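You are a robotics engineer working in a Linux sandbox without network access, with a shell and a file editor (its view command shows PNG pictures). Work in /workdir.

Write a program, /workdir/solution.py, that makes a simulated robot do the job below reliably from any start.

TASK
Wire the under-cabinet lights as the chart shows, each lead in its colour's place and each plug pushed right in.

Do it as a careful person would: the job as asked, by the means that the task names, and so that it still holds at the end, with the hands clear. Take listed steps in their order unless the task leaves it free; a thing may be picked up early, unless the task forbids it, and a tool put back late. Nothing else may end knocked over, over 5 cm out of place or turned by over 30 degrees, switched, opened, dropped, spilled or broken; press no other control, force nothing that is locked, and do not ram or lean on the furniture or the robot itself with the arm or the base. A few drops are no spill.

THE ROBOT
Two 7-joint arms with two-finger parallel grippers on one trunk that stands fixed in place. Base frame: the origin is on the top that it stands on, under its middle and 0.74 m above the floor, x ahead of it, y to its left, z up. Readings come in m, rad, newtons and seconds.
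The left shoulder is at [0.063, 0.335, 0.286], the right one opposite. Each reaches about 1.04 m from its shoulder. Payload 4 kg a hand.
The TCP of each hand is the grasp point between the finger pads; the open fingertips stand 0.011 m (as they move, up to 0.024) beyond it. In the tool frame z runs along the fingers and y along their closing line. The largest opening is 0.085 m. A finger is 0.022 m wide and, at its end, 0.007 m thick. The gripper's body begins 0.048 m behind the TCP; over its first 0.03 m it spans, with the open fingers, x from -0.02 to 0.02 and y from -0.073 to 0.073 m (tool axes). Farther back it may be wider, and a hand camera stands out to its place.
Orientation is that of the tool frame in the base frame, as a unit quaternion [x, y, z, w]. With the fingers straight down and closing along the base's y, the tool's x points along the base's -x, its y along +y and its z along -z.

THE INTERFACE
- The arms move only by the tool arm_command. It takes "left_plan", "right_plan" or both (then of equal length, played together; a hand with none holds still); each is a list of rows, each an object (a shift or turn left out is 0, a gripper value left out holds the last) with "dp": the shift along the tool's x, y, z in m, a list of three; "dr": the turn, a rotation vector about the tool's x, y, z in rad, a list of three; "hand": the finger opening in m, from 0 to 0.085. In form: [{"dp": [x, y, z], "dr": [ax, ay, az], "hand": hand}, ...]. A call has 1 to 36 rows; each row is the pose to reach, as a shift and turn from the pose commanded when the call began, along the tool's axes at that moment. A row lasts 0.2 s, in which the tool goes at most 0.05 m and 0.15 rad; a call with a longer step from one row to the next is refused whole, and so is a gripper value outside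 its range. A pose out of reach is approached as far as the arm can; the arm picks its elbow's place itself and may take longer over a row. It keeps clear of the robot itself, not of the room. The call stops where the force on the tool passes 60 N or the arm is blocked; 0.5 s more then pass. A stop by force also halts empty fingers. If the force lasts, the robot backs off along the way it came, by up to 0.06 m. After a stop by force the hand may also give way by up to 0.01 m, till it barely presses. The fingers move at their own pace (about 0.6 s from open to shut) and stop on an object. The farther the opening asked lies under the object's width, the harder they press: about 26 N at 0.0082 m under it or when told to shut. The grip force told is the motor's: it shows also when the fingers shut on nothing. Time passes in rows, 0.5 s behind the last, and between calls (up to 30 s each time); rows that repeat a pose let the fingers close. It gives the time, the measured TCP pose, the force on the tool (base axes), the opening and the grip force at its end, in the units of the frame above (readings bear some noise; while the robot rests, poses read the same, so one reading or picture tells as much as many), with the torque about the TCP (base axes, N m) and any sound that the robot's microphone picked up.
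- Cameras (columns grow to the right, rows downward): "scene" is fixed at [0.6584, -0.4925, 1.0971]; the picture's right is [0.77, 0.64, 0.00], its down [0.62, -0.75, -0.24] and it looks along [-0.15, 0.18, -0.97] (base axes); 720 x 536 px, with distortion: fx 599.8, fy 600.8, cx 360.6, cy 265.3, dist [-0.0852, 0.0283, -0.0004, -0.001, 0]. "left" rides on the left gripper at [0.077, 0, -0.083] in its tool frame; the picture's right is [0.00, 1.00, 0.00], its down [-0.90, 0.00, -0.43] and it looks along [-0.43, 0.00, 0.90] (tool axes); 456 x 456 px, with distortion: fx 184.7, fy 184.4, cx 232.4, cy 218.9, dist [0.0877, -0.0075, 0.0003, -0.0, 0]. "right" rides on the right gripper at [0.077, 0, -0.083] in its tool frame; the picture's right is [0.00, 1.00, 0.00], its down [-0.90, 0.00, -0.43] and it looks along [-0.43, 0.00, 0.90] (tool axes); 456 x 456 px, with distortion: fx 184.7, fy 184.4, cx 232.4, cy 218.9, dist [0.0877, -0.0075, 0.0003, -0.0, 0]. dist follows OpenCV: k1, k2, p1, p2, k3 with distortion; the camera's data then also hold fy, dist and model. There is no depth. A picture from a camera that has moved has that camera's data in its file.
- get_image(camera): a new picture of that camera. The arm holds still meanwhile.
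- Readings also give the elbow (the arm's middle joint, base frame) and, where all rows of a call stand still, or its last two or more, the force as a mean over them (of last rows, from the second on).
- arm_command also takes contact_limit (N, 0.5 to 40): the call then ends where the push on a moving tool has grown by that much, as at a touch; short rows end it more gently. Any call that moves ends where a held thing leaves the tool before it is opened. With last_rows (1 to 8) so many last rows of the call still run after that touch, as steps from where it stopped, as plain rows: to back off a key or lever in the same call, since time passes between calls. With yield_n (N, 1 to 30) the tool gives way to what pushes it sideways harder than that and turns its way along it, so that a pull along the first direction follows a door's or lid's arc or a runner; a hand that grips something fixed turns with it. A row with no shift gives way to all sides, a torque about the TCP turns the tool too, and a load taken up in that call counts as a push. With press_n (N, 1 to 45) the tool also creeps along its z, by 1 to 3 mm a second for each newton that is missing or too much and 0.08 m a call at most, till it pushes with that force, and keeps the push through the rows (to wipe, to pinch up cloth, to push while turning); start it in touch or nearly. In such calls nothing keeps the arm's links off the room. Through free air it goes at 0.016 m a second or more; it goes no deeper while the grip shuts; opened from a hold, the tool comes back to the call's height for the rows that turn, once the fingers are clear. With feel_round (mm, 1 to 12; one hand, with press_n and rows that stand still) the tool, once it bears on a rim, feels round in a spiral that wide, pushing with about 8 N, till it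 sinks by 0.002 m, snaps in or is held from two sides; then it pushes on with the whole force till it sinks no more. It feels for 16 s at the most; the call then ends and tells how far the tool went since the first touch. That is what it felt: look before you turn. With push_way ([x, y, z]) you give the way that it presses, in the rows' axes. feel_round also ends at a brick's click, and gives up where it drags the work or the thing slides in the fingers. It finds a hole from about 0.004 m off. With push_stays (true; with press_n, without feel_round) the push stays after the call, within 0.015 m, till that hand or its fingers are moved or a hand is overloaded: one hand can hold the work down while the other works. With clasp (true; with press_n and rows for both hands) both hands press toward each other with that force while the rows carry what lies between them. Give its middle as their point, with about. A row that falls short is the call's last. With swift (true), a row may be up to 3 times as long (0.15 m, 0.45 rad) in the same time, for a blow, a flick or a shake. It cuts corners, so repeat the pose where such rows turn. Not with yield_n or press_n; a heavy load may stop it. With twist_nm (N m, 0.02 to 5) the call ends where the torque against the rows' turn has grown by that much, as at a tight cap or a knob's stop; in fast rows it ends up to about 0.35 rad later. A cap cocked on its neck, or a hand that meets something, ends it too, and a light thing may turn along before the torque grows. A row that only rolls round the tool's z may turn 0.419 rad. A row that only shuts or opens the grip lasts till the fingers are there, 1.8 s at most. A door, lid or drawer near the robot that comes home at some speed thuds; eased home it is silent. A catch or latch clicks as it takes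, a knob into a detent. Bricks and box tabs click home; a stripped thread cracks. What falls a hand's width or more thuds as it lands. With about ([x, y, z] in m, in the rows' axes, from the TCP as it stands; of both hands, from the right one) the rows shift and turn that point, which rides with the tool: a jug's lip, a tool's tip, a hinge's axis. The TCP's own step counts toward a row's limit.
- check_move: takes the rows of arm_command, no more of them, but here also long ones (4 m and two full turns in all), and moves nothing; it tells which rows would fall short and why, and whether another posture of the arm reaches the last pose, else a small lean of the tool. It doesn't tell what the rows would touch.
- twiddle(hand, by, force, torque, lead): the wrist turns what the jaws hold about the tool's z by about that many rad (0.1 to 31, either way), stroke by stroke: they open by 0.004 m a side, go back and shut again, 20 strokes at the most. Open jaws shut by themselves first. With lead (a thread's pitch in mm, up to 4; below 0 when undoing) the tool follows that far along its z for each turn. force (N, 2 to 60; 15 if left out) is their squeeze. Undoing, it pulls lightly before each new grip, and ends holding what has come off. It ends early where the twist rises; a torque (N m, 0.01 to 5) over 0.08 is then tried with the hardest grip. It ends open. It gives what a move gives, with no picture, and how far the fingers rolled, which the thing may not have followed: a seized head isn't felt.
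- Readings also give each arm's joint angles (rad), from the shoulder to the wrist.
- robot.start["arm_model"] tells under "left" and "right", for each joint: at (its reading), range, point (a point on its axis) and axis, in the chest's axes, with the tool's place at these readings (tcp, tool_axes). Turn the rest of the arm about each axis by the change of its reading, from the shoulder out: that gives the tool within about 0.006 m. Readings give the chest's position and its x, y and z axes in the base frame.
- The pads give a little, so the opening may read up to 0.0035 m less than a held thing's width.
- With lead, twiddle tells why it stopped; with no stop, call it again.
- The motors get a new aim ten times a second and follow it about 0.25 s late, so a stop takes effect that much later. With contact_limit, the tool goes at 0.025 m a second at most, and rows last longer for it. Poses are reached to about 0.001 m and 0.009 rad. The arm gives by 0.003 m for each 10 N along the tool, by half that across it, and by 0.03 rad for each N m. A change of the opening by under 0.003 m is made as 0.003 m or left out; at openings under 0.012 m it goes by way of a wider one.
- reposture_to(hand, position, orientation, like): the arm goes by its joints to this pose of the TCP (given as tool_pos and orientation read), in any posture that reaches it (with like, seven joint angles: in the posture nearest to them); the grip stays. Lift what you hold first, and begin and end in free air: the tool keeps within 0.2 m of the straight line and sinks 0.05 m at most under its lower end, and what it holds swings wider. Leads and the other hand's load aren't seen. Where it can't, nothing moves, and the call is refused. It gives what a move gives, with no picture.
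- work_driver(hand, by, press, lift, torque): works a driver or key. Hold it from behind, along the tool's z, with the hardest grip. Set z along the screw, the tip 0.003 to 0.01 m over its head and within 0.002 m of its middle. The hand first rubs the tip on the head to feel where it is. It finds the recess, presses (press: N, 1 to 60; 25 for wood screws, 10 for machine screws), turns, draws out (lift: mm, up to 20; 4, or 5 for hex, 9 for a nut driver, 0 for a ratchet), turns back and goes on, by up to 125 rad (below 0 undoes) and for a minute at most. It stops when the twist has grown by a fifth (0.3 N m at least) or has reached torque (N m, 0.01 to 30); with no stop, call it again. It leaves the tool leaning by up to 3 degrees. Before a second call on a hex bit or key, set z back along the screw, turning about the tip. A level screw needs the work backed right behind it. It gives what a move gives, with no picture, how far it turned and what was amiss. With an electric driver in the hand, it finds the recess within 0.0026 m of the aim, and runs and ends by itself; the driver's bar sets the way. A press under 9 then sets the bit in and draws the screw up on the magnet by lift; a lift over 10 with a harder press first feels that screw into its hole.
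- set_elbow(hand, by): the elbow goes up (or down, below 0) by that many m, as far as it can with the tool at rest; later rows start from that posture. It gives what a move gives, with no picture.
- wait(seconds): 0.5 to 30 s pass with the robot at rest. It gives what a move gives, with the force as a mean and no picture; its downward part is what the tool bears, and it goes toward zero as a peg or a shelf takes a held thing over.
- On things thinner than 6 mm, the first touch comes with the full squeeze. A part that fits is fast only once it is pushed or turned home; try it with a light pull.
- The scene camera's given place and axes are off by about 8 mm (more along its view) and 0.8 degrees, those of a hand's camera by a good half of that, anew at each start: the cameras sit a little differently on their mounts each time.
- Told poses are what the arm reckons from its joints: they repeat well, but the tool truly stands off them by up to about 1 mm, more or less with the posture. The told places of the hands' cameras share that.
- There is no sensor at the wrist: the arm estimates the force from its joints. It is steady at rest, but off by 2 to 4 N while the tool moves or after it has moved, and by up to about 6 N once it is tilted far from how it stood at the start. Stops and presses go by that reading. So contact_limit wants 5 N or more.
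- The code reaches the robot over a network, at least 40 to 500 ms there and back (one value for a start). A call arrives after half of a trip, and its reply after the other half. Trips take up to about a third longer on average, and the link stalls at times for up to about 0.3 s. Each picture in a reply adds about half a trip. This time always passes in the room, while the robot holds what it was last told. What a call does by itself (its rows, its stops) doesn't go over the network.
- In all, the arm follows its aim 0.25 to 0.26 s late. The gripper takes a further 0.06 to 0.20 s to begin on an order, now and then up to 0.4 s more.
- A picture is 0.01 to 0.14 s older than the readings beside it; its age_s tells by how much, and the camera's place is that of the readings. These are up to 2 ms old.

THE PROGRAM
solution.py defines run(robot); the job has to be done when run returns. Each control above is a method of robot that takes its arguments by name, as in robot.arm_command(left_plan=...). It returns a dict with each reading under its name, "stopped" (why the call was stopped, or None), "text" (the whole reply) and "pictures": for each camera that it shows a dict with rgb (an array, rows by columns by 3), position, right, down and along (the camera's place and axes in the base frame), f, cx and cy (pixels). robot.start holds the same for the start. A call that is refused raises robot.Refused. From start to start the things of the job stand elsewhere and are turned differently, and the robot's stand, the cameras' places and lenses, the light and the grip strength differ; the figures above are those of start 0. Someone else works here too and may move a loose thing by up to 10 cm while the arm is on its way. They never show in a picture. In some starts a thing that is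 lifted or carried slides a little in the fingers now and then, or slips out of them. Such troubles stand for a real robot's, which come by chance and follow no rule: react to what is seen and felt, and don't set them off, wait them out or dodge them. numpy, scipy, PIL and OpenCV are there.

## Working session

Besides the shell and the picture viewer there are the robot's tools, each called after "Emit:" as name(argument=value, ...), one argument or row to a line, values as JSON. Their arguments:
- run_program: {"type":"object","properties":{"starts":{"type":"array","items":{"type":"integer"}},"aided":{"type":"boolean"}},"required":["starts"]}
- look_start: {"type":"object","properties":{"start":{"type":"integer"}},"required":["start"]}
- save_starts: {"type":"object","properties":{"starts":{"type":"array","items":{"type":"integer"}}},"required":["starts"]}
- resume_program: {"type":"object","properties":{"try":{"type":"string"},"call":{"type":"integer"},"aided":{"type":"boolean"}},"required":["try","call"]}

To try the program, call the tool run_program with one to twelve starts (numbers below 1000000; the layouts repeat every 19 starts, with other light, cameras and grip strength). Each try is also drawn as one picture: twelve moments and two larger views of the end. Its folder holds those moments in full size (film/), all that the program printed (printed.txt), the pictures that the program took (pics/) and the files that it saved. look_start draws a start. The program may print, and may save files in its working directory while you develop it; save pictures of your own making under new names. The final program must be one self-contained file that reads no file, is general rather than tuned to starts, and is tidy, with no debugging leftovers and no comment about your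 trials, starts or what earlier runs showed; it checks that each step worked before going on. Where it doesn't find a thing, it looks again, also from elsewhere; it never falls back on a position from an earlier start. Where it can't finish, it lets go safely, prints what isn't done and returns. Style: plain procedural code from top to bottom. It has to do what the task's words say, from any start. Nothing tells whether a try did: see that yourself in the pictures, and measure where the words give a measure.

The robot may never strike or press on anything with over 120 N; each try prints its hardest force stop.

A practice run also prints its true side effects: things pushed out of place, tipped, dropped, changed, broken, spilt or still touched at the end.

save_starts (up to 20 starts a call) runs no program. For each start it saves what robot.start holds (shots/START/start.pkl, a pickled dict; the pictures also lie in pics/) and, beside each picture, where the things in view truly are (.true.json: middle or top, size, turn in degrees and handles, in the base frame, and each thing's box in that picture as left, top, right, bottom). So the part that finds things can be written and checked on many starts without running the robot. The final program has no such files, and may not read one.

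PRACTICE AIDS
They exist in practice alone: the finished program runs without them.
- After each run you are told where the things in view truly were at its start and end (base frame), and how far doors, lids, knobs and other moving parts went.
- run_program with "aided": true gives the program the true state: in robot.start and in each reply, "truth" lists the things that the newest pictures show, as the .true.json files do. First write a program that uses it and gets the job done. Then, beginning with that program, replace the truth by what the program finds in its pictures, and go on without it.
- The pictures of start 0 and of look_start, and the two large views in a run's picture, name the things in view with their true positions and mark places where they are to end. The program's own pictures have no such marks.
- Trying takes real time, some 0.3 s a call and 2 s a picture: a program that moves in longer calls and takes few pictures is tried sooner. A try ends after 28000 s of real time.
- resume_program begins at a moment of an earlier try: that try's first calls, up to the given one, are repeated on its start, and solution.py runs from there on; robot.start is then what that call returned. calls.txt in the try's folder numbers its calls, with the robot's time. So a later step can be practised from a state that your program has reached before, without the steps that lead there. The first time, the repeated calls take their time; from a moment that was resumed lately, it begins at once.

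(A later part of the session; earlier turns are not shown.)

```bash
cd /workdir && cat src/00_head.py src/10_motion.py src/20_camera.py
```

```text
"""Wire the under-cabinet lights as the chart shows, with the right hand and its camera."""
import cv2
import numpy as np
from scipy.ndimage import maximum_filter, minimum_filter
from scipy.optimize import least_squares, minimize
from scipy.spatial.transform import Rotation

# The rail, in m from the driver's socket: x along the rail, y into the sockets.
SOCKETS = {
    "driver OUT": 0.0, "dimmer IN": 0.065, "dimmer OUT": 0.109, "splitter IN": 0.172,
    "splitter 1": 0.214, "splitter 2": 0.255, "splitter 3": 0.296,
    "light 1": 0.387, "light 2": 0.487, "light 3": 0.587,
}
SOCKET_Z = 0.031
BOX_TOP = 0.043
PLATE = (-0.127, 0.648, -0.002, 0.088)
BENCH_EDGE = -0.218

# What the chart shows, in an order in which wired leads cover little of the loose ones.
CHART = [
    ("blue", "dimmer OUT", "splitter IN"),
    ("white", "splitter 3", "light 3"),
    ("white", "splitter 2", "light 2"),
    ("white", "splitter 1", "light 1"),
    ("black", "driver OUT", "dimmer IN"),
]

# A plug, in m from the middle of its body.
PLUG_RADIUS = 0.007
BODY_HALF = 0.0137
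PLUG_HALF = 0.023
SEATED_OUT = 0.0125
CABLE_RADIUS = 0.002
CABLE_LENGTH = {"black": 0.275, "blue": 0.275, "white": 0.412}

# The robot.
SHOULDER = np.array([0.06, -0.333, 0.286])
WRIST_TO_TCP = 0.31
FINGER_END = 0.024
CAMERA_IN_TOOL = np.array([0.077, 0.0, -0.083])
NARROW = 0.024
HOVER_Z = 0.09
DOWN = np.diag([-1.0, 1.0, -1.0])
UP = np.array([0.0, 0.0, 1.0])

state = {}


def turn(vector):
    return Rotation.from_rotvec(vector).as_matrix()


def unit(vector):
    return np.asarray(vector, float) / np.linalg.norm(vector)


def level(heading):
    return np.array([np.cos(heading), np.sin(heading), 0.0])


def wrap(angle):
    return (angle + np.pi) % (2 * np.pi) - np.pi


# ---------------------------------------------------------------- moving the arms

def pose(side="right"):
    reply = state["reply"]
    return (np.array(reply[side + "_tool_pos"], float),
            Rotation.from_quat(reply[side + "_orientation"]).as_matrix())


def tool_axes(heading, pitch=0.0, roll=0.0):
    """Fingers down, camera on the far side from the heading; pitch swings the fingers towards the heading."""
    return Rotation.from_euler("ZXY", [heading, roll, -pitch]).as_matrix() @ DOWN


def wrist_from_shoulder(place, axes):
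    return place - WRIST_TO_TCP * axes[:, 2] - SHOULDER


def lean_and_spin(place, axes):
    """The tool's lean from upright, and its heading counted within the one turn that the wrist has."""
    axis = np.cross(-UP, axes[:, 2])
    size = np.linalg.norm(axis)
    lean = axis * (np.arctan2(size, -axes[2, 2]) / size if size > 1e-9 else 1.0)
    upright = turn(-lean) @ axes
    wrist = wrist_from_shoulder(place, axes)
    bearing = np.arctan2(wrist[1], wrist[0])
    return lean, bearing + (np.arctan2(-upright[1, 0], -upright[0, 0]) - bearing) % (2 * np.pi)


def strain(place, axes):
    """How far a pose lies outside what the right arm reaches with ease (0 inside), in m."""
    wrist = wrist_from_shoulder(place, axes)
    reach = np.linalg.norm(wrist)
    spin = lean_and_spin(place, axes)[1] - np.arctan2(wrist[1], wrist[0])
    return (max(0.0, reach - 0.70) + max(0.0, 0.275 - np.hypot(wrist[0], wrist[1]))
            + 0.2 * max(0.0, abs(spin - np.pi) - 2.65))


def listen(reply):
    """Keep the reply, and count the plugs that were heard to pop out."""
    state["reply"] = reply
    state["pops"] += heard("pop")
    return reply


def heard(sound):
    return str(state["reply"].get("heard")).count(sound)


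def command(robot, rows, side="right", **options):
    return listen(robot.arm_command(**{side + "_plan": rows}, **options))


def move(robot, way, side="right", step=0.045, opening=None, **options):
    """Go through the poses of way; True if the last one was reached."""
    start = state["aim"].get(side) or pose(side)
    poses = []
    for (p0, a0), (p1, a1) in zip([start] + way, way):
        (lean0, spin0), (lean1, spin1) = lean_and_spin(p0, a0), lean_and_spin(p1, a1)
        spin = spin1 - spin0 if side == "right" else wrap(spin1 - spin0)
        count = max(np.linalg.norm(p1 - p0) / step, np.hypot(np.linalg.norm(lean1 - lean0), spin) / 0.135, 1)
        count = int(np.ceil(count))
        for share in np.arange(1, count + 1) / count:
            poses.append((p0 + share * (p1 - p0),
                          turn(lean0 + share * (lean1 - lean0)) @ turn(UP * (spin0 + share * spin)) @ DOWN))
    for first in range(0, len(poses), 20):
        part = poses[first:first + 20]
        rows = [{"dp": (start[1].T @ (p - start[0])).tolist(),
                 "dr": Rotation.from_matrix(start[1].T @ a).as_rotvec().tolist()} for p, a in part]
        if opening is not None:
            rows[0]["hand"] = opening
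        reply = command(robot, rows, side, **options)
        start = state["aim"][side] = part[-1]
        if reply["stopped"] or np.linalg.norm(pose(side)[0] - start[0]) > 0.006:
            state["aim"][side] = None
            return False
    return True


def set_fingers(robot, opening):
    return command(robot, [{"hand": opening}])["right_opening"]


def park_left_hand(robot):
    """Up from over the chart, then back and aside."""
    place, axes = pose("left")
    raised = np.array([min(place[0], 0.48), place[1], 0.37])
    move(robot, [(raised, axes)], "left")
    move(robot, [(np.array([0.36, 0.25, 0.39]), axes)], "left")


def ready_right_hand(robot):
    """Into the posture from which the wrist can turn to every plug."""
    orientation = Rotation.from_matrix(tool_axes(np.pi / 2)).as_quat().tolist()
    listen(robot.reposture_to(hand="right", position=[0.45, -0.50, 0.32], orientation=orientation,
                              like=[-0.4, 0.3, 0.0, 1.5, 0.0, 1.35, -1.15]))
    state["aim"]["right"] = None


def raise_elbow(robot):
    if abs(state["reply"]["right_joint angles"][2]) > 0.4:
        listen(robot.set_elbow(hand="right", by=0.15))


def camera_pose(target, eye, axes):
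    """The tool's pose with its camera at eye, swung round target as far as the arm's reach needs."""
    options = []
    for roll in np.radians(np.arange(-45, 46, 3)):
        swing = turn([0.0, -roll, 0.0])
        place = target + swing @ (eye - target - axes @ CAMERA_IN_TOOL)
        place[2] = max(place[2], HOVER_Z)
        options.append((strain(place, swing @ axes) + 0.01 * abs(roll), place, swing @ axes))
    return min(options, key=lambda option: option[0])[1:]


# ---------------------------------------------------------------- pictures

def corrected(picture, error):
    """The picture with its camera shifted and turned by error, given in the camera's own axes."""
    axes = np.stack([picture["right"], picture["down"], picture["along"]], axis=1)
    right, down, along = (axes @ turn(error[3:])).T
    return dict(picture, position=picture["position"] + axes @ error[:3], right=right, down=down, along=along)


def project(picture, points):
    offset = np.asarray(points, float) - picture["position"]
    depth = np.maximum(offset @ picture["along"], 1e-3)
    x = np.clip(offset @ picture["right"] / depth, -1.6, 1.6)
    y = np.clip(offset @ picture["down"] / depth, -1.6, 1.6)
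    k1, k2, p1, p2, k3 = picture["dist"]
    r2 = x * x + y * y
    gain = 1 + r2 * (k1 + r2 * (k2 + r2 * k3))
    return np.stack([picture["cx"] + picture["f"] * (x * gain + 2 * p1 * x * y + p2 * (r2 + 2 * x * x)),
                     picture["cy"] + picture["fy"] * (y * gain + p1 * (r2 + 2 * y * y) + 2 * p2 * x * y)], axis=-1)


def sample(picture, points):
    """The colours that the picture shows at a grid of points, and where it shows them at all."""
    pixels = project(picture, points).astype(np.float32)
    colours = cv2.remap(picture["rgb"].astype(np.float32), pixels, None, cv2.INTER_CUBIC,
                        borderMode=cv2.BORDER_REPLICATE)
    return np.maximum(colours, 1.0), cv2.remap(picture["clear"], pixels, None, cv2.INTER_NEAREST) > 0


def plane(origin, across, along, shape, cell):
    """A grid of points: columns go across, rows go along."""
    rows, columns = np.mgrid[:shape[0], :shape[1]] * cell
    return origin + columns[..., None] * np.asarray(across) + rows[..., None] * np.asarray(along)


def without(picture, points):
    """The picture with the outline of these points marked as hidden."""
    clear = picture["clear"].copy()
    cv2.fillConvexPoly(clear, cv2.convexHull(np.rint(project(picture, points)).astype(np.int32)), 0)
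    return dict(picture, clear=clear)


def without_gripper(picture, place, axes, opening):
    half = opening / 2 + 0.011
    corners = [(0.013, half, FINGER_END + 0.003), (0.018, half + 0.022, -0.018), (0.022, 0.08, -0.05),
               (0.045, 0.08, -0.09)]
    points = np.array([(x, side * y, z) for x, y, z in corners for side in (-1, 1)])
    return without(picture, place + points @ axes.T)


def take_picture(robot, camera):
    reply = robot.get_image(camera=camera)
    state["pops"] += str(reply.get("heard")).count("pop")
    picture = reply["pictures"][camera]
    return dict(picture, clear=np.ones(picture["rgb"].shape[:2], np.uint8))


def hand_picture(robot):
    picture = corrected(take_picture(robot, "right"), state["camera error"])
    return without_gripper(picture, *pose(), state["reply"]["right_opening"])


def peak(scores):
    """Row, column and height of the highest score, between the cells."""
    row, column = np.unravel_index(scores.argmax(), scores.shape)
    padded = np.pad(scores, 1, mode="reflect")
    place = []
    for index, (a, b, c) in ((row, padded[row:row + 3, column + 1]), (column, padded[row + 1, column:column + 3])):
        place.append(index + (a - c) / (2 * min(a - 2 * b + c, -1e-9)))
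    return place[0], place[1], scores[row, column]
```

```bash
cd /workdir && cat src/30_rail.py src/40_leads.py
```

```text
# ---------------------------------------------------------------- the rail and its sockets

def on_rail(rail, x, y, z):
    """A point given in the rail's axes; the rail is (x, y, turn) of the driver's socket."""
    return np.array([rail[0], rail[1], z]) + x * level(rail[2]) + y * level(rail[2] + np.pi / 2)


def rail_coordinates(rail, points):
    offsets = np.asarray(points)[..., :2] - rail[:2]
    return offsets @ level(rail[2])[:2], offsets @ level(rail[2] + np.pi / 2)[:2]


def socket_place(rail, name):
    return on_rail(rail, SOCKETS[name], 0.0, SOCKET_Z)


def find_rail(picture):
    """The rail's pose from its pattern of pale and dark tops, and how well that fits."""
    cell = 0.002
    y, x = np.mgrid[-0.014:0.09:cell, -0.13:0.65:cell]
    pattern = np.full(x.shape, 0.4, np.float32)
    for low, high, shade in ((-0.107, 0.022, 1.0), (0.046, 0.128, 0.2), (0.152, 0.316, 1.0)):
        pattern[(x > low) & (x < high) & (y > 0) & (y < 0.052)] = shade
    for name in ("light 1", "light 2", "light 3"):
        pattern[np.hypot(x - SOCKETS[name], y - 0.045) < 0.028] = 0.95
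        pattern[(abs(x - SOCKETS[name]) < 0.014) & (y > 0) & (y < 0.024)] = 0.9
    best = (-1.0, None)
    for angle in np.radians(np.arange(-20, 20.1, 1.0)):
        across, along = level(angle), level(angle + np.pi / 2)
        origin = np.array([0.55, -0.15, BOX_TOP]) - 0.65 * across - 0.3 * along
        colours, _ = sample(picture, plane(origin, across, along, (300, 650), cell))
        row, column, score = peak(cv2.matchTemplate(colours[..., 2].copy(), pattern, cv2.TM_CCOEFF_NORMED))
        if score > best[0]:
            corner = origin + (column * cell - x[0, 0]) * across + (row * cell - y[0, 0]) * along
            best = (score, np.array([corner[0], corner[1], angle]))
    return best[1], best[0]


def find_holes(picture, rail, slack):
    """The pixels of the sockets on the pale boxes, looked for within slack of where the rail puts them."""
    cell, half = 0.0005, 12
    radius = np.hypot(*np.mgrid[-half:half + 1, -half:half + 1]) * cell
    across, inward = level(rail[2]), level(rail[2] + np.pi / 2)
    sights = {name: socket_place(rail, name) - picture["position"] for name in SOCKETS if "dimmer" not in name}
    names = [name for name, sight in sights.items() if np.linalg.norm(sight) < 0.26 and unit(sight) @ inward > 0.42]
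    holes = {}
    for name in names:
        blur = 0.7 * np.linalg.norm(sights[name]) / picture["f"] / cell
        holes[name] = cv2.GaussianBlur((radius > 0.0032).astype(np.float32), (0, 0), sigmaX=blur,
                                       sigmaY=blur / (unit(sights[name]) @ inward))
    reach = int(slack / cell) + half
    best = (0.0, {})
    for depth in 0.005 * np.arange(-int(slack / 0.005), int(slack / 0.005) + 1):
        maps = {}
        for name, hole in holes.items():
            origin = socket_place(rail, name) + depth * inward - reach * cell * (across + UP)
            colours, seen = sample(picture, plane(origin, across, UP, (2 * reach + 1,) * 2, cell))
            scores = cv2.matchTemplate(colours.mean(axis=2), hole, cv2.TM_CCOEFF_NORMED)
            whole = cv2.erode(seen.astype(np.uint8), np.ones_like(hole, np.uint8))[half:-half, half:-half]
            maps[name] = (origin, scores * whole)
        if not maps:
            break
        votes = sum(cv2.dilate(np.maximum(scores - 0.7, 0), np.ones((7, 7))) for _, scores in maps.values())
        row, column, vote = peak(cv2.blur(votes, (5, 5)))
        if vote > best[0]:
            best = (vote, {})
            for name, (origin, scores) in maps.items():
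                rows, columns = np.indices(scores.shape)
                r, c, score = peak(np.where(np.hypot(rows - row, columns - column) * cell < 0.004, scores, 0.0))
                if score > 0.78:
                    best[1][name] = project(picture, origin + (c + half) * cell * across + (r + half) * cell * UP)
    return best[1]


def fit_rail_and_camera(pictures, rail):
    """The rail's pose and the hand camera's error that make all pictures agree, and whether they do."""
    values = np.r_[rail, np.zeros(6)]
    spread = np.array([0.05, 0.05, 0.05, 0.005, 0.005, 0.008, 0.01, 0.01, 0.01])
    guess = values.copy()
    for slack in (0.035, 0.012, 0.004):
        holes = [find_holes(corrected(picture, values[3:]), values[:3], slack) for picture in pictures]

        def misses(trial):
            parts = [0.3 * (trial - guess) / spread]
            for picture, found in zip(pictures, holes):
                camera = corrected(picture, trial[3:])
                parts += [project(camera, socket_place(trial, name)) - pixel for name, pixel in found.items()]
            return np.concatenate(parts)

        values = least_squares(misses, values, loss="soft_l1", f_scale=0.5, x_scale=spread).x
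    errors = np.linalg.norm(misses(values)[9:].reshape(-1, 2), axis=1)
    good = np.sum(errors < 1.2) >= max(14, 0.8 * len(errors)) and sum(map(bool, holes)) >= len(pictures) - 1
    return values[:3], values[3:], good


def measure_rail(robot, rail):
    """Look into the sockets from several sides; this also tells how the camera sits on the hand."""
    views = [(0.09, 0.17, 90, 90), (0.24, 0.16, 62, 62), (0.48, 0.17, 90, 90), (0.28, 0.16, 120, 120),
             (0.24, 0.18, 90, 180), (0.40, 0.21, 90, 265), (0.20, 0.21, 90, 270)]
    pictures = []
    for x, distance, bearing, heading in views:
        target = on_rail(rail, x, 0.0, SOCKET_Z)
        toward = level(rail[2] + np.radians(bearing))
        axes = turn(np.radians(33) * np.cross(toward, UP)) @ tool_axes(rail[2] + np.radians(heading))
        place, axes = camera_pose(target, target + distance * unit(UP - toward), axes)
        move(robot, [(place, axes)] if pictures else [(place + 0.07 * UP, axes), (place, axes)], opening=NARROW)
        pictures.append(hand_picture(robot))
    return fit_rail_and_camera(pictures, rail)


def locate_rail(robot):
    """Find the rail in the scene's picture, or else from high above with the hand's camera, and measure it."""
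    state["camera error"] = np.zeros(6)
    for x in (None, 0.55, 0.45, 0.62):
        if x is None:
            picture = take_picture(robot, "scene")
        else:
            target = np.array([x, -0.25, 0.0])
            move(robot, [camera_pose(target, target + 0.42 * UP, tool_axes(-np.pi / 2))], opening=NARROW)
            picture = hand_picture(robot)
        rail, score = find_rail(picture)
        if score > 0.45:
            rail, error, good = measure_rail(robot, rail)
            if good:
                state.update({"rail": rail, "camera error": error})
                return True
    return False


# ---------------------------------------------------------------- finding plugs and following cables

CELL = 0.001
LEAD_PLANE = 0.006
WAYS = 48
STRIDE = 0.004
MISSING = 50.0


def colour_maps(colours, seen):
    """How white, blue and black each cell is (0 to 1), against the bench round it."""
    if not seen.any():
        return {colour: np.zeros(seen.shape, np.float32) for colour in CABLE_LENGTH}
    filled = np.where(seen[..., None], colours, np.median(colours[seen], axis=0))
    bench = cv2.medianBlur(np.clip(filled, 1, 255).astype(np.uint8), 61).astype(np.float32)
    red, _, blue = np.moveaxis(cv2.GaussianBlur(filled.astype(np.float32), (0, 0), 0.6) / bench, 2, 0)
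    maps = {"white": np.clip((blue - 1.06) / 0.5, 0, 1) * np.clip((red - 0.62) / 0.2, 0, 1),
            "blue": np.clip((blue / red - 1.3) / 1.1, 0, 1) * np.clip((0.85 - red) / 0.15, 0, 1),
            "black": np.clip((0.8 - red) / 0.4, 0, 1) * np.clip((2.3 - blue / red) / 0.5, 0, 1)}
    maps["black"] *= 1 - cv2.dilate((maps["blue"] > 0.5).astype(np.uint8), np.ones((3, 3), np.uint8))
    return {colour: (values * seen).astype(np.float32) for colour, values in maps.items()}


def plan_view(pictures, low, high, height=LEAD_PLANE):
    """A plan of what is in front of the rail between two corners (base x, y), each part from the nearest picture."""
    origin = np.array([low[0], low[1], height])
    shape = (round((high[1] - low[1]) / CELL), round((high[0] - low[0]) / CELL))
    points = plane(origin, [1, 0, 0], [0, 1, 0], shape, CELL)
    along, inward = rail_coordinates(state["rail"], points)
    bare = (inward < PLATE[2] - 0.002) | (along < PLATE[0] - 0.03) | (along > PLATE[1] + 0.03)
    bare &= np.hypot(points[..., 0] - SHOULDER[0], points[..., 1] - SHOULDER[1]) > 0.065
    view = {colour: np.zeros(shape, np.float32) for colour in CABLE_LENGTH}
    nearest, source = np.full(shape, np.inf), np.zeros(shape, np.uint8)
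    for index, picture in enumerate(pictures):
        colours, seen = sample(picture, points)
        distance = np.where(seen & bare, np.linalg.norm(points - picture["position"], axis=2), np.inf)
        for colour, values in colour_maps(colours, seen & bare).items():
            view[colour] = np.where(distance < nearest, values, view[colour])
        source[distance < nearest] = index
        nearest = np.minimum(nearest, distance)
    seen = np.isfinite(nearest)
    seams = cv2.morphologyEx(source, cv2.MORPH_GRADIENT, np.ones((15, 21), np.uint8)) > 0
    fixed = ~bare
    for name in state["seated"]:
        fixed |= (abs(along - SOCKETS[name]) < 0.01) & (inward > -0.04)
    loose = ((view["white"] > 0.35) | (view["blue"] > 0.35) | (view["black"] > 0.7)) & (inward > BENCH_EDGE + 0.006)
    _, labels, boxes, _ = cv2.connectedComponentsWithStats(cv2.dilate(loose.astype(np.uint8), np.ones((3, 3), np.uint8)))
    loose &= (boxes[:, 2:4].max(axis=1) * CELL > 0.035)[labels]
    bulky = cv2.morphologyEx(loose.astype(np.uint8), cv2.MORPH_OPEN, cv2.getStructuringElement(cv2.MORPH_ELLIPSE, (11, 11)))
    return dict(view, origin=origin[:2], seen=seen, seams=seams, pictures=pictures, fixed=fixed.astype(np.float32),
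                clutter=(loose | fixed).astype(np.float32), bulky=(bulky | fixed).astype(np.float32))


def bench_picture(robot):
    """A picture of the hand's camera in which the seated plugs count as hidden."""
    picture = hand_picture(robot)
    for name in state["seated"]:
        picture = without(picture, [on_rail(state["rail"], SOCKETS[name] + x, y, SOCKET_Z + z)
                                    for x in (-0.008, 0.008) for y in (0.0, -0.03) for z in (-0.005, 0.006)])
    return picture


def read(view, values, points):
    """A map's values at points of the bench; 0 outside."""
    cells = ((np.asarray(points)[..., :2] - view["origin"]) / CELL).astype(np.float32)
    flat = cv2.remap(values, cells.reshape(-1, cells.shape[-2], 2), None, cv2.INTER_LINEAR)
    return flat.reshape(cells.shape[:-1])


def area(view, values, centre, heading, along, across):
    """How much (mm2) a map shows in a rectangle, whose bounds are given in mm from a lying thing."""
    ahead, aside = np.mgrid[min(along):max(along) + 0.1, min(across):max(across) + 0.1].reshape(2, -1) * 0.001
    return read(view, values, centre + np.outer(ahead, level(heading)[:2])
                + np.outer(aside, level(heading + np.pi / 2)[:2])).sum()


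def half_width(along):
    """A plug's outline with the start of its cable; the bright pin is left out."""
    return np.interp(along, [-PLUG_HALF - 0.0005, -PLUG_HALF, -BODY_HALF - 0.001, -BODY_HALF - 0.0005,
                             BODY_HALF + 0.0005, BODY_HALF + 0.001],
                     [0.0018, 0.0028, 0.0036, PLUG_RADIUS, PLUG_RADIUS, -0.002])


def plug_shape(along, across):
    """The outline as a soft mask, and the patch over which it is compared."""
    shape = np.clip((half_width(along) - abs(across)) / 0.002 + 0.5, 0, 1)
    patch = (along > -0.031) & (along < 0.02) & (abs(across) < np.maximum(half_width(along) + 0.0035, 0.007))
    return shape, patch & ~((along > BODY_HALF + 0.001) & (abs(across) < 0.0028))


def likeness(covariance, variance, shape_variance):
    """The correlation with the outline, lessened where the contrast is weak."""
    return covariance / np.sqrt((variance + 0.012) * shape_variance)


def settle_plug(view, colour, centre, heading):
    """The nearby pose at which the plug's outline fits best; a faint body, such as a stain, scores less."""
    across, along = np.mgrid[-0.012:0.0121:CELL, -0.032:0.0211:CELL]
    shape, patch = plug_shape(along, across)
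    along, across, shape = along[patch], across[patch], shape[patch] - shape[patch].mean()

    def misfit(values):
        ahead, aside = level(values[2] / 15)[:2], level(values[2] / 15 + np.pi / 2)[:2]
        found = read(view, view[colour], values[:2] * CELL + np.outer(along, ahead) + np.outer(across, aside))
        return -likeness(np.mean(found * shape), found.var(), shape.var())

    start = np.r_[np.asarray(centre[:2]) / CELL, heading * 15]
    fit = minimize(misfit, start, method="Nelder-Mead",
                   options={"initial_simplex": start + np.vstack([np.zeros(3), np.eye(3)]), "xatol": 0.05, "fatol": 1e-3})
    centre, heading = fit.x[:2] * CELL, wrap(fit.x[2] / 15)
    filled = area(view, view[colour], centre, heading, (-11, 11), (-4, 4)) / (23 * 9)
    return {"colour": colour, "centre": centre, "heading": heading, "score": -fit.fun - max(0.0, 0.9 - filled)}


def find_plugs(view, colour, least=0.6):
    """All that looks like a loose plug of this colour, best first; one body may come up pointing both ways."""
    values = view[colour]
    y, x = np.mgrid[-0.033:0.0331:CELL, -0.033:0.0331:CELL]
    headings = np.arange(24) * np.pi / 12
    scores = []
    for heading in headings:
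        shape, patch = plug_shape(x * np.cos(heading) + y * np.sin(heading), y * np.cos(heading) - x * np.sin(heading))
        weight = (patch / patch.sum()).astype(np.float32)
        mean, square, covariance = (
            cv2.filter2D(source, -1, kernel.astype(np.float32), borderType=cv2.BORDER_CONSTANT)
            for source, kernel in ((values, weight), (values ** 2, weight), (values, weight * (shape - shape[patch].mean()))))
        scores.append(likeness(covariance, np.maximum(square - mean ** 2, 0), shape[patch].var()))
    scores = np.array(scores)
    tops = (scores > least - 0.05) & (scores == maximum_filter(scores, (7, 13, 13), mode=("wrap", "nearest", "nearest")))
    found = sorted(zip(scores[tops], *np.nonzero(tops)), reverse=True)[:40]
    fitted = [settle_plug(view, colour, view["origin"] + CELL * np.array([column, row]), headings[way])
              for _, way, row, column in found]
    plugs = []
    for plug in sorted(fitted, key=lambda plug: -plug["score"]):
        rivals = [other for other in plugs if same_body(plug, other)]
        reverse = len(rivals) == 1 and abs(wrap(plug["heading"] - rivals[0]["heading"])) > 2.6
        if plug["score"] > least and (not rivals or (reverse and plug["score"] > rivals[0]["score"] - 0.12)):
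            plugs.append(dict(plug, reversed=reverse))
    return plugs


def same_body(plug, other):
    if "socket" in plug or "socket" in other:
        return plug.get("socket") == other.get("socket")
    offset = other["centre"] - plug["centre"]
    ahead = level(plug["heading"])[:2]
    return abs(offset @ ahead) < 0.02 and abs(offset[0] * ahead[1] - offset[1] * ahead[0]) < 0.0105


def cable_costs(view, colour):
    """For each direction and cell, how little it looks as if a cable of this colour ran through (0 to 3)."""
    values = view[colour]
    y, x = np.mgrid[-7:8, -7:8]
    ridges = []
    for heading in np.arange(WAYS // 2) * 2 * np.pi / WAYS:
        along, across = x * np.cos(heading) + y * np.sin(heading), y * np.cos(heading) - x * np.sin(heading)
        kernel = np.exp(-0.5 * (along / 3.0) ** 2 - 0.5 * (across / 0.7) ** 2).astype(np.float32)
        ridges.append(cv2.filter2D(values, -1, kernel / kernel.sum()))
    ridges = np.array(ridges)
    costs = 1 - ridges / np.maximum(maximum_filter(ridges.max(axis=0), 5), 0.4)
    costs += 2 * np.clip((costs - 0.7) / 0.3, 0, 1)
    covered = maximum_filter(np.max([view[other] for other in CABLE_LENGTH if other != colour], axis=0), 3)
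    most = np.minimum(np.where(view["seams"], 1.0, 3.0), np.interp(covered, [0.2, 0.6, 1.0], [3.0, 0.8, 0.5]))
    most = np.where(minimum_filter(view["seen"], 5), most, 0.6)
    return np.clip(costs, 0.5 * view["bulky"], most).astype(np.float32)


def mark_taken(view, costs, cable):
    """Make it dear for another way to run along a cable that is already accounted for."""
    cells = np.rint((cable - view["origin"]) / CELL).astype(int)
    for start, end in zip(cells, cells[1:]):
        way = round(np.arctan2(*(end - start)[::-1]) * WAYS / (2 * np.pi))
        column, row = np.maximum((start + end) // 2 - 3, 0)
        for near in np.arange(way - 3, way + 4) % (WAYS // 2):
            patch = costs[near, row:row + 7, column:column + 7]
            patch[:] = np.maximum(patch, 0.6)


def follow_cable(view, costs, plug, others):
    """The cheapest smooth way from plug to each of the others, as (cost, points); and the points as far as the cable
    can be seen at all. A way should have a cable's length, but seems shorter where the cable is curled up."""
    length = CABLE_LENGTH[plug["colour"]]
    vectors = np.array([level(way * 2 * np.pi / WAYS)[:2] for way in range(WAYS)])
    aside, bend = (grid.ravel() for grid in np.mgrid[-3:4, -3:4])
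    place = cable_end(plug) + np.outer(aside * CELL, level(plug["heading"] + np.pi / 2)[:2])
    way = (round((plug["heading"] + np.pi) * WAYS / (2 * np.pi)) + bend) % WAYS
    cost = 0.05 * (aside ** 2 + bend ** 2)
    history = []
    best = [(np.inf, 0, 0)] * len(others)
    farthest = (np.inf, 0, 0)
    bends = np.arange(-3, 4)
    for step in range(int((length + 0.05) / STRIDE)):
        parent = np.repeat(np.arange(len(cost)), len(bends))
        bend = np.tile(bends, len(cost))
        way = (way[parent] + bend) % WAYS
        place = place[parent] + STRIDE * vectors[way]
        column, row = np.rint((place - view["origin"]) / CELL).astype(int).T
        inside = (row >= 0) & (row < costs.shape[1]) & (column >= 0) & (column < costs.shape[2])
        cost = cost[parent] + 0.08 * bend ** 2 + np.where(
            inside, costs[way % (WAYS // 2), row * inside, column * inside], 0.6)
        order = np.argsort(cost)
        order = order[cost[order] < cost[order[0]] + 20]
        keys = ((row[order] + 500) // 2 * 2000 + (column[order] + 500) // 2) * WAYS + way[order]
        keep = order[np.sort(np.unique(keys, return_index=True)[1])][:6000]
        place, way, cost = place[keep], way[keep], cost[keep]
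        history.append((place, parent[keep]))
        excess = (step + 1) * STRIDE - length
        if excess < 0:
            farthest = min(farthest, (cost[0] - 0.4 * step, step, 0))
        misfit = (excess / 0.01) ** 2 if excess > 0 else min((excess / 0.012) ** 2, 8 - 50 * excess)
        for index, other in enumerate(others if excess > -0.55 * length else []):
            total = (cost + np.sum((place - cable_end(other)) ** 2, axis=1) / 0.004 ** 2
                     + 8 * (1 - vectors[way] @ level(other["heading"])[:2]) + misfit)
            best[index] = min(best[index], (total.min(), step, total.argmin()))
    ways = []
    for total, step, index in best + [farthest]:
        points = []
        for place, parent in history[step::-1]:
            points.append(place[index])
            index = parent[index]
        ways.append((total, np.array(points[::-1])))
    return ways[:-1], ways[-1][1]


def cable_end(plug):
    return plug["centre"] - PLUG_HALF * level(plug["heading"])[:2]


def seated_plug(view, name, colour):
    """A plug in its socket, where the plan shows it: it stands higher than the bench."""
    heading = state["rail"][2] + np.pi / 2
    end = socket_place(state["rail"], name) - (SEATED_OUT + PLUG_HALF) * level(heading)
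    eye = min((picture["position"] for picture in view["pictures"]), key=lambda eye: np.linalg.norm(eye - end))
    end = eye + (end - eye) * (eye[2] - LEAD_PLANE) / (eye[2] - end[2])
    return {"colour": colour, "centre": (end + PLUG_HALF * level(heading))[:2], "heading": heading, "score": 0.9,
            "reversed": False, "socket": name}


def loose_costs(view, colour):
    """The cable costs, with the leads that are already wired made dear."""
    costs = cable_costs(view, colour)
    for shade, *names in CHART:
        if shade == colour and set(names) <= state["seated"]:
            first, second = (seated_plug(view, name, colour) for name in names)
            cost, cable = follow_cable(view, costs, first, [second])[0][0]
            if cost < MISSING:
                mark_taken(view, costs, cable)
    return costs


def far_end(plug):
    """Where the other plug would be if it lay at the last point seen of this plug's cable."""
    cable = plug["cable"][::-1]
    ahead = unit(cable[0] - cable[3])
    return {"colour": plug["colour"], "cable": cable, "centre": cable[0] + PLUG_HALF * ahead,
            "heading": np.arctan2(ahead[1], ahead[0])}


def hangs(plug):
    """Whether the plug's cable goes out of sight over the bench's edge."""
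    return rail_coordinates(state["rail"], plug["cable"][-1])[1] < BENCH_EDGE + 0.02


def stray_cable(view, colour):
    """One end of the longest loose cable of this colour, found without its plugs; None if there is none."""
    costs = loose_costs(view, colour)
    likely = ((costs.min(axis=0) < 0.1) * view["clutter"]).astype(np.float32)
    seeds = likely * cv2.blur(likely, (31, 31))
    ends = []
    for _ in range(4):
        row, column = np.unravel_index(seeds.argmax(), seeds.shape)
        heading = costs[:, row, column].argmin() * 2 * np.pi / WAYS
        end = {"colour": colour, "heading": heading,
               "centre": view["origin"] + CELL * np.array([column, row]) + 2 * PLUG_HALF * level(heading)[:2]}
        cv2.circle(seeds, (int(column), int(row)), 20, 0, -1)
        for _ in range(2):
            cable = follow_cable(view, costs, end, [])[1]
            if len(cable) > 3:
                end = far_end(dict(end, cable=cable))
                cv2.polylines(seeds, [np.rint((cable - view["origin"]) / CELL).astype(np.int32)], False, 0, 11)
        if len(cable) * STRIDE > 0.4 * CABLE_LENGTH[colour]:
            ends.append(end)
    return max(ends, key=lambda end: len(end["cable"]), default=None)


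def find_leads(view, colour, count, sockets):
    """The likeliest set of up to count leads, as (cost, plug, plug), and all plugs; some stand in these sockets.

    A plug's "cable" holds the points of its cable, from the plug on."""
    plugs = [seated_plug(view, name, colour) for name in sockets] + find_plugs(view, colour)[:16]
    costs = loose_costs(view, colour)
    links = []
    for index, plug in enumerate(plugs):
        if plug["reversed"] or plug["score"] < 0.7:
            continue
        others = [other for other in plugs[index + 1:] if "socket" not in other and not same_body(plug, other)]
        ways, plug["cable"] = follow_cable(view, costs, plug, others)
        links += [(cost + 40 * (1.8 - plug["score"] - other["score"]),
                   dict(plug, cable=cable), dict(other, cable=cable[::-1]))
                  for other, (cost, cable) in zip(others, ways)]
    links = sorted((link for link in links if link[0] < MISSING), key=lambda link: link[0])
    return best_set(links, count)[1], [plug for plug in plugs if "cable" in plug]


def best_set(links, count):
    """The cheapest choice of count links that share no plug; a lead left out has its cost, too."""
    best = (MISSING * count, [])
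    for index, link in enumerate(links):
        if count == 0 or count * link[0] >= best[0]:
            break
        rest = [other for other in links[index + 1:]
                if not any(same_body(mine, theirs) for mine in link[1:] for theirs in other[1:])]
        cost, chosen = best_set(rest, count - 1)
        if link[0] + cost < best[0]:
            best = (link[0] + cost, [link] + chosen)
    return best
```

```bash
cd /workdir && cat src/50_handle.py
```

```text
# ---------------------------------------------------------------- taking a plug off the bench

CARRY_Z = 0.058
CROWDED = 120.0
FIRM_DEPTH = 0.0212


def grip_axes(heading, hold, roll):
    return tool_axes(heading, hold["pitch"], roll) @ turn(UP * hold["flip"])


def holding(hold, centre, heading, roll):
    """The tool's pose that has the held thing's middle at centre."""
    axes = grip_axes(heading, hold, roll)
    return centre - axes @ hold["offset"], axes


def at_socket(hold, socket, out, z=SOCKET_Z):
    """The tool's pose that has the held plug's middle so far out from the socket."""
    rail = state["rail"]
    return holding(hold, on_rail(rail, SOCKETS[socket], -out, z), rail[2] + np.pi / 2, socket_roll(hold, socket)[0])


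def socket_roll(hold, socket):
    """The roll about the plug that lets the arm reach the socket, and the strain that is left."""
    rail = state["rail"]
    options = [(sum(strain(*holding(hold, on_rail(rail, SOCKETS[socket], y, SOCKET_Z), rail[2] + np.pi / 2, roll))
                    for y in (-0.05, 0.0)) + 0.01 * abs(roll), roll) for roll in np.radians(np.arange(-40, 41, 2.5))]
    return min(options)[::-1]


def holds_for(centre, heading, clearance, pitches, rolls):
    """The ways to grip a lying thing with the fingertips clearance over the bench, as (cost, hold), best first."""
    options = []
    for flip in (0.0, np.pi):
        for pitch in np.radians(pitches):
            for roll in np.radians(rolls):
                lowest = (FINGER_END * np.cos(pitch) * np.cos(roll) + 0.011 * abs(np.sin(pitch))
                          + 0.017 * abs(np.sin(roll)))
                depth = (clearance + lowest - centre[2]) / (np.cos(pitch) * np.cos(roll))
                hold = {"flip": flip, "pitch": pitch, "roll": roll}
                hold["offset"] = depth * UP + grip_axes(heading, hold, roll).T @ (0.0025 * level(heading))
                options.append((strain(*holding(hold, centre, heading, roll)) + 0.03 * abs(pitch - 0.03)
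                                + 0.08 * abs(roll), hold))
    return sorted(options, key=lambda option: option[0])


def plan_hold(plug, socket):
    """How to take a lying plug so that the arm also reaches its socket, with the hand clear of the rail."""
    centre = np.r_[plug["centre"], PLUG_RADIUS]
    best = (np.inf, None)
    for cost, hold in holds_for(centre, plug["heading"], 0.0015, range(-10, 31, 5), range(-20, 21, 5)):
        if cost > best[0]:
            break
        start = lean_and_spin(*holding(hold, centre, plug["heading"], hold["roll"]))[1]
        end = lean_and_spin(*at_socket(hold, socket, 0.0))[1]
        cost += socket_roll(hold, socket)[1] + 0.02 * abs(end - start)
        best = min(best, (cost, hold), key=lambda option: option[0])
    return best[1]


def plan_grip(view, plug):
    """Where the fingers find most room: how crowded that is, how far back along the plug, and their two gaps."""
    def covered(kind, along, across):
        return area(view, view[kind], plug["centre"], plug["heading"], along, across)

    ends = [covered("clutter", along, (5, 9)) + covered("clutter", along, (-5, -9)) for along in ((16, 21), (-17, -22))]
    on_top = sum(covered(colour, (-14, 22 if colour == "blue" else 11), (-4, 4))
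                 for colour in ("white", "blue") if colour != plug["colour"])
    options = []
    for back in (0, 4):
        along = (-14 - back, 9 - back)
        fingers = [min((covered("clutter", along, (10 * side, (15 + gap) * side))
                        + 4 * covered("bulky", along, (10 * side, (15 + gap) * side))
                        + 0.1 * covered("fixed", along, (15 * side, (35 + gap) * side)) - gap, gap)
                       for gap in (2, 4)) for side in (1, -1)]
        (left, left_gap), (right, right_gap) = fingers
        options.append((left + right + 2 * min(left, right) + 6 * min(ends) + 4 * on_top + 4 * back + 16,
                        0.001 * back, 0.001 * left_gap, 0.001 * right_gap))
    return min(options)


def look_closely(robot, plug, flip):
    """The plug as seen from right above it, with the plan of the bench round it; None if it is no longer there."""
    centre = np.r_[plug["centre"], 0.0]
    poses = [camera_pose(centre, centre + 0.175 * UP, tool_axes(plug["heading"] + flip + half)) for half in (0, np.pi)]
    costs = [strain(place, axes) + 0.1 * np.linalg.norm(axes[:2, 2]) for place, axes in poses]
    place, axes = poses[int(costs[1] + 0.015 < costs[0])]
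    move(robot, [(place + 0.04 * UP, axes), (place, axes)], opening=NARROW)
    view = plan_view([bench_picture(robot)], centre[:2] - 0.08, centre[:2] + 0.08)
    fits = [settle_plug(view, plug["colour"], centre + offset * level(plug["heading"] + np.pi / 2), plug["heading"])
            for offset in (0.0, -0.005, 0.005)]
    fit = max(fits, key=lambda fit: fit["score"])
    same = np.linalg.norm(fit["centre"] - plug["centre"]) < 0.012 and abs(wrap(fit["heading"] - plug["heading"])) < 0.4
    return (fit if same and fit["score"] > np.clip(plug["score"] - 0.2, 0.55, 0.65) else None), view


def holds_plug():
    return 0.0115 < state["reply"]["right_opening"] < 0.0155


def come_down(robot, place, axes, opening, limit):
    """Lower the open fingers to a pose, gently; True if they get there, or as near as a cable under them allows."""
    if move(robot, [(place + 0.07 * UP, axes), (place + 0.05 * UP, axes)], step=0.03, opening=opening):
        move(robot, [(place, axes)], step=0.005, contact_limit=limit)
    short = np.linalg.norm(pose()[0] - place)
    if 0.0015 < short < 0.005:
        move(robot, [(np.r_[place[:2], pose()[0][2] - 0.0007], axes)])
    return short < 0.005


def let_go(robot, opening=NARROW):
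    set_fingers(robot, opening)
    place, axes = pose()
    clear = place - 0.03 * axes[:, 2]
    move(robot, [(clear, axes), (np.r_[clear[:2], max(clear[2], HOVER_Z + 0.02)], axes)], step=0.025)


def pick_up(robot, view, plug, socket):
    """Take the plug off the bench; returns how it is held, or None."""
    _, back, left, right = plan_grip(view, plug)
    hold = plan_hold(plug, socket)
    centre, heading = np.r_[plug["centre"], PLUG_RADIUS], plug["heading"]
    shift = (left - right) / 2 * level(heading + np.pi / 2) - back * level(heading)
    place, axes = holding(hold, centre + shift, heading, hold["roll"])
    opening = 2 * PLUG_RADIUS + left + right
    if come_down(robot, place, axes, opening, 12):
        set_fingers(robot, 0.0)
        place = pose()[0]
        hold["offset"] = axes.T @ (centre - place) * [1, 0, 1]
        if holds_plug() and move(robot, [(place + (CARRY_Z - PLUG_RADIUS) * UP, axes)], step=0.005, contact_limit=8):
            if holds_plug():
                return hold
        elif holds_plug():
            move(robot, [(place + 0.002 * UP, axes)], step=0.005, contact_limit=8)
    let_go(robot, opening)
    return None


def put_down(robot, hold, near):
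    """Lay the held plug on a free patch of the bench near a point, where it can be taken again with an upright hand."""
    rail, view = state["rail"], state["view"]
    place, axes = pose()
    closing = axes @ turn(-UP * hold["flip"])[:, 1]
    heading = np.arctan2(-closing[0], closing[1])
    x, y = rail_coordinates(rail, place + axes @ hold["offset"])
    if y > -0.045:
        move(robot, [(place - (y + 0.05) * level(rail[2] + np.pi / 2), axes)], step=0.005, contact_limit=20)
    upright = dict(hold, pitch=0.0)
    spots = [on_rail(rail, x + aside, -out, PLUG_RADIUS + 0.002)
             for aside in np.arange(-0.08, 0.081, 0.01) for out in np.arange(0.05, 0.161, 0.01)]
    spot = min(spots, key=lambda spot: area(view, view["clutter"], spot[:2], heading, (-24, 24), (-24, 24))
               + 1000 * np.linalg.norm(spot[:2] - near[:2]) + 3000 * strain(*holding(upright, spot, heading, 0.0)))
    roll = min(np.radians(np.arange(-40, 41, 5)), key=lambda r: strain(*holding(hold, spot, heading, r)) + 0.01 * abs(r))
    place, axes = holding(hold, spot + 0.017 * abs(np.sin(roll)) * UP, heading, roll)
    move(robot, [(place + 0.04 * UP, axes), (place, axes)], step=0.01, contact_limit=10)
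    let_go(robot)


# ---------------------------------------------------------------- pushing a plug in

def carry(robot, hold, socket):
    """Bring the held plug in front of its socket; where its cable is caught, go back a little and try higher up."""
    for height in (CARRY_Z, CARRY_Z + 0.04):
        start = pose()
        way = [at_socket(hold, socket, out, z) for out, z in ((0.05, height), (0.045, height), (0.04, SOCKET_Z))]
        if move(robot, way, step=0.012, contact_limit=10) or not holds_plug():
            return holds_plug()
        place, axes = pose()
        back = start[0] - place
        move(robot, [(np.r_[(place + back * 0.04 / max(np.linalg.norm(back), 0.04))[:2], start[0][2]], axes)],
             step=0.012, contact_limit=10)
    return False


def ease_off(robot):
    """After a push the arm's aim lies beyond the hand: creep back till it barely presses."""
    inward = level(state["rail"][2] + np.pi / 2)
    if np.array(state["reply"]["right_wrist_force"]) @ inward < -5:
        command(robot, [{}] * 6, press_n=2, push_way=(pose()[1].T @ inward).tolist())
    state["aim"]["right"] = None


def rock_home(robot, hold, socket, angles=(0, 6, 12, 18, 6, -6, -12)):
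    """Push a plug whose pin is in the socket, tipping it up and down (degrees) till it clicks."""
    rail = state["rail"]
    across, inward = level(rail[2]), level(rail[2] + np.pi / 2)
    tipped, clicked = 0.0, False
    for angle in np.radians(angles):
        if clicked or not holds_plug() or hold["pitch"] + angle < np.radians(-16):
            break
        place, axes = pose()
        force = np.array(state["reply"]["right_wrist_force"])
        give = 0.00015 * (force @ across) * across + 0.0003 * force[2] * UP
        rows = [{"dp": (share * axes.T @ give).tolist(), "dr": (share * (angle - tipped) * axes.T @ across).tolist()}
                for share in (1 / 3, 2 / 3, 1, 1, 1, 1, 1, 1)]
        command(robot, rows, press_n=24, push_way=(axes.T @ inward).tolist(),
                about=(axes.T @ (socket_place(rail, socket) - place)).tolist())
        tipped, clicked = angle, heard("snap") > 0
    ease_off(robot)
    return clicked


def pin_is_in(hold):
    place, axes = pose()
    return rail_coordinates(state["rail"], place + axes @ hold["offset"])[1] > 0.0015 - PLUG_HALF


def push_in(robot, hold, socket):
    """Feel for the socket with the held plug and push till it clicks."""
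    place, axes = at_socket(hold, socket, PLUG_HALF + 0.005)
    move(robot, [(place, axes)], step=0.005, contact_limit=8)
    inward = axes.T @ level(state["rail"][2] + np.pi / 2)
    command(robot, [{}] * 8, press_n=26, feel_round=5, push_way=inward.tolist())
    clicked = heard("snap") > 0
    if not clicked and pin_is_in(hold):
        return rock_home(robot, hold, socket)
    ease_off(robot)
    return clicked


def plug_in(robot, hold, socket):
    """Take the held plug to its socket and push it home, or else lay it down again; the hand ends clear."""
    start = pose()[0]
    if carry(robot, hold, socket):
        start = pose()[0]
        if push_in(robot, hold, socket):
            state["seated"].add(socket)
        elif pin_is_in(hold) or not holds_plug():
            state["doubtful"].add(socket)
    if holds_plug() and socket not in state["seated"] | state["doubtful"]:
        put_down(robot, hold, start)
    else:
        let_go(robot)


def grip_seated(robot, socket, gap):
    """Close the fingers where the plug stands in this socket; returns the hold, or None if they can't get there."""
    holds = [{"flip": flip, "pitch": 0.0, "offset": np.array([-0.003 * np.cos(flip), 0.0, 0.013])}
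             for flip in (0.0, np.pi)]
    hold = min(holds, key=lambda hold: socket_roll(hold, socket)[1] + 0.003 * hold["flip"])
    if not come_down(robot, *at_socket(hold, socket, SEATED_OUT + gap), NARROW, 10):
        return None
    set_fingers(robot, 0.0)
    return hold


def draw_out(robot, hold, socket):
    """Pull the held plug out of its socket; True if it had been fast."""
    pops = state["pops"]
    state["seated"].discard(socket)
    move(robot, [at_socket(hold, socket, 0.04)], step=0.004, contact_limit=25)
    was_fast, state["pops"] = state["pops"] > pops, pops
    return was_fast


# ---------------------------------------------------------------- freeing a plug

def others_than(view, plug):
    """A map of all that lies on the bench or stands over it, but for this plug and the start of its cable."""
    own = np.zeros(view["seen"].shape, np.uint8)
    line = np.vstack([plug["centre"] + np.outer([0.011, -0.011, PLUG_HALF], level(plug["heading"])[:2]), plug["cable"]])
    cells = np.rint((line - view["origin"]) / CELL).astype(np.int32)
    cv2.polylines(own, [cells[:2]], False, 1, 18)
    cv2.polylines(own, [cells[2:4]], False, 1, 10)
    cv2.polylines(own, [cells[3:55]], False, 1, 7)
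    foreign = np.max([view[colour] for colour in ("white", "blue") if colour != plug["colour"]], axis=0) > 0.5
    return np.maximum(view["clutter"] * np.maximum(1 - own, foreign), view["fixed"])


def plan_pull(view, plug, lengths):
    """The tool's pose for a pinch at a new place of a plug's cable, and the shift that takes the plug to a free patch."""
    rail, cable, centre = state["rail"], plug["cable"], plug["centre"]
    others = others_than(view, plug)
    pinches = []
    for index in range(min(45, len(cable) - 3)):
        ahead = (cable[index - 3] if index > 2 else centre) - cable[index + 2]
        way = np.arctan2(ahead[1], ahead[0])
        out = -rail_coordinates(rail, cable[index])[1]
        cost = (2 * area(view, others, cable[index], way, (-12, 12), (-8, 8))
                + area(view, others, cable[index], way, (-12, 12), (-15, 15)) + 2.0 * index
                + sum(100 for point in state["pinched"] if np.linalg.norm(point - cable[index]) < 0.012)
                + 5000 * max(0.0, 0.035 - out) + 10000 * max(0.0, out + BENCH_EDGE + 0.02))
        pinches.append((cost, index, way))
    options = []
    for cost, index, way in sorted(pinches)[:12]:
        point = np.r_[cable[index], CABLE_RADIUS]
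        effort, hold = holds_for(point, way, 0.0, range(-35, 36, 5), (-5, 0, 5))[0]
        place, axes = holding(hold, point, way, hold["roll"])
        for length in lengths:
            for swerve in np.radians(np.arange(-105, 106, 15)):
                shift = -length * level(way + swerve)
                outs = [-rail_coordinates(rail, spot + shift[:2])[1] for spot in (centre, cable[index])]
                stray = sum(max(0.0, 0.045 - out, out + BENCH_EDGE + 0.04) for out in outs)
                crowd = area(view, others, centre + shift[:2], plug["heading"], (-22, 20), (-23, 23))
                options.append((cost + 0.6 * crowd + 3000 * (stray + strain(place + shift, axes) + strain(place, axes))
                                + 1000 * effort + (10 + 3 * index) * swerve ** 2 + 200 * length, place, axes, shift))
    return min(options, key=lambda option: option[0])[1:] if options else None


def pull_cable(robot, view, plug, lengths):
    """Draw a plug to a free patch of the bench by its cable."""
    plan = plan_pull(view, plug, lengths)
    if plan is None:
        return
    place, axes, shift = plan
    point = (place + FINGER_END * axes[:, 2])[:2]
    state["pinched"].append(point)
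    opening = 2 * CABLE_RADIUS + 0.011
    come_down(robot, place - 0.003 * UP, axes, opening, 7)
    touch = pose()[0]
    if np.linalg.norm(touch - place) < 0.005:
        move(robot, [(touch + 0.001 * UP, axes)])
        by_boot = np.linalg.norm(point - plug["cable"][0]) < 0.014
        if 0.001 < set_fingers(robot, 0.0) < (0.008 if by_boot else 0.0055):
            start = touch + 0.25 * shift + 0.02 * UP
            move(robot, [(start, axes), (start + 0.6 * shift, axes), (touch + shift + 0.005 * UP, axes)],
                 step=0.005, contact_limit=8)
    let_go(robot, opening)


def haul_in(robot, view, plug):
    """Draw a seated plug out, lift it till its lead hangs from it, lay the lead along the rail and plug it in again."""
    rail, socket, length = state["rail"], plug["socket"], CABLE_LENGTH[plug["colour"]]
    hold = grip_seated(robot, socket, 0.0)
    if hold is None or not holds_plug():
        state["doubtful"].add(socket)
        let_go(robot)
        return
    draw_out(robot, hold, socket)
    low, axes = at_socket(hold, socket, 0.04, CARRY_Z + 0.02)
    options = []
    for aside in length * np.outer([-1, 1], np.arange(0.4, 0.81, 0.05)).ravel():
        top = np.r_[(low + aside * level(rail[2]))[:2], length + 0.03]
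        landing = on_rail(rail, SOCKETS[socket] + aside, -0.09, 0.0)[:2]
        options.append((area(view, view["clutter"], landing, rail[2], (-40, 40), (-35, 35))
                        + 20000 * strain(top, axes) - 500 * abs(aside), aside, top))
    _, aside, top = min(options, key=lambda option: option[0])
    if move(robot, [(low, axes), (top, axes)], step=0.005, contact_limit=8):
        arc = [(low + aside * (1 - np.sin(angle)) * level(rail[2]) + (top[2] - low[2]) * np.cos(angle) * UP, axes)
               for angle in np.radians(np.arange(15, 91, 15))]
        move(robot, arc, step=0.015)
    plug_in(robot, hold, socket)


def fetch_end(robot, view, plug, tries):
    """Bring out the far end of a plug's cable, which lies under something or hangs over the bench's edge."""
    if "socket" in plug and (hangs(plug) or tries > 1):
        haul_in(robot, view, plug)
    elif len(plug["cable"]) > 20:
        end = far_end(plug)
        pull_cable(robot, view, dict(end, cable=end["cable"][:-12]), (0.065, 0.08))


# ---------------------------------------------------------------- checking the sockets

def plug_gap(picture, socket):
    """By how much the plug in this socket stands out further than a seated one; infinite if none is seen."""
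    rail, cell = state["rail"], 0.0005
    along, across = np.mgrid[-0.026:-0.003:cell, -0.0105:0.0106:cell]
    corner = on_rail(rail, SOCKETS[socket] - 0.0145, -0.051, SOCKET_Z)
    colours, _ = sample(picture, plane(corner, level(rail[2]), level(rail[2] + np.pi / 2), (77, 59), cell))
    white = any(colour == "white" and socket in names for colour, *names in CHART)
    shade = colours[..., 2].copy() if white else -colours[..., 0]
    row, _, score = peak(cv2.matchTemplate(shade, plug_shape(along, across)[0].astype(np.float32), cv2.TM_CCOEFF_NORMED))
    return 0.051 - row * cell + along[0, 0] - SEATED_OUT if score > 0.6 else np.inf


def look_at_sockets(robot):
    """The gap of each plug that was put into a socket."""
    rail = state["rail"]
    used = state["seated"] | state["doubtful"]
    gaps = {}
    for first, last in ((7, 8), (9, 9), (3, 6), (0, 2)):
        names = list(SOCKETS)[first:last + 1]
        if used & set(names):
            target = on_rail(rail, np.mean([SOCKETS[name] for name in names]), -0.02, SOCKET_Z)
            move(robot, [camera_pose(target, target + 0.15 * UP, tool_axes(rail[2] - np.pi / 2))], opening=NARROW)
            picture = hand_picture(robot)
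            gaps.update({name: plug_gap(picture, name) for name in names if name in used})
    return gaps


def reseat(robot, socket, gap, only_press):
    """Grip the plug that stands in this socket and push it home; True if it was loose or missing.

    One that won't click is drawn out and put in anew, unless it is only to be pressed."""
    hold = grip_seated(robot, socket, np.clip(gap, 0.0, 0.01) if np.isfinite(gap) else 0.004)
    loose = False
    if hold and state["reply"]["right_opening"] < 0.0115:
        state["seated"].discard(socket)
        loose = True
    elif hold and rock_home(robot, hold, socket, [0] if only_press else [0, 6, 12, 0, -6, 0]):
        state["seated"].add(socket)
        loose = True
    elif hold and holds_plug() and not only_press:
        loose = not draw_out(robot, hold, socket)
        plug_in(robot, hold, socket)
        return loose
    let_go(robot)
    return loose


def check_sockets(robot):
    """Look at the sockets and seat each plug that is not surely right in; each pop that was heard has to be traced."""
    gaps = look_at_sockets(robot)
    pops, doubtful = state["pops"], state["doubtful"]
    state.update(pops=0, doubtful=set())
    for socket in sorted(gaps, key=lambda socket: -gaps[socket]):
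        if socket in doubtful:
            reseat(robot, socket, gaps[socket], False)
        elif gaps[socket] > 0.002 or pops > 0:
            pops -= reseat(robot, socket, gaps[socket], gaps[socket] <= 0.002)
```

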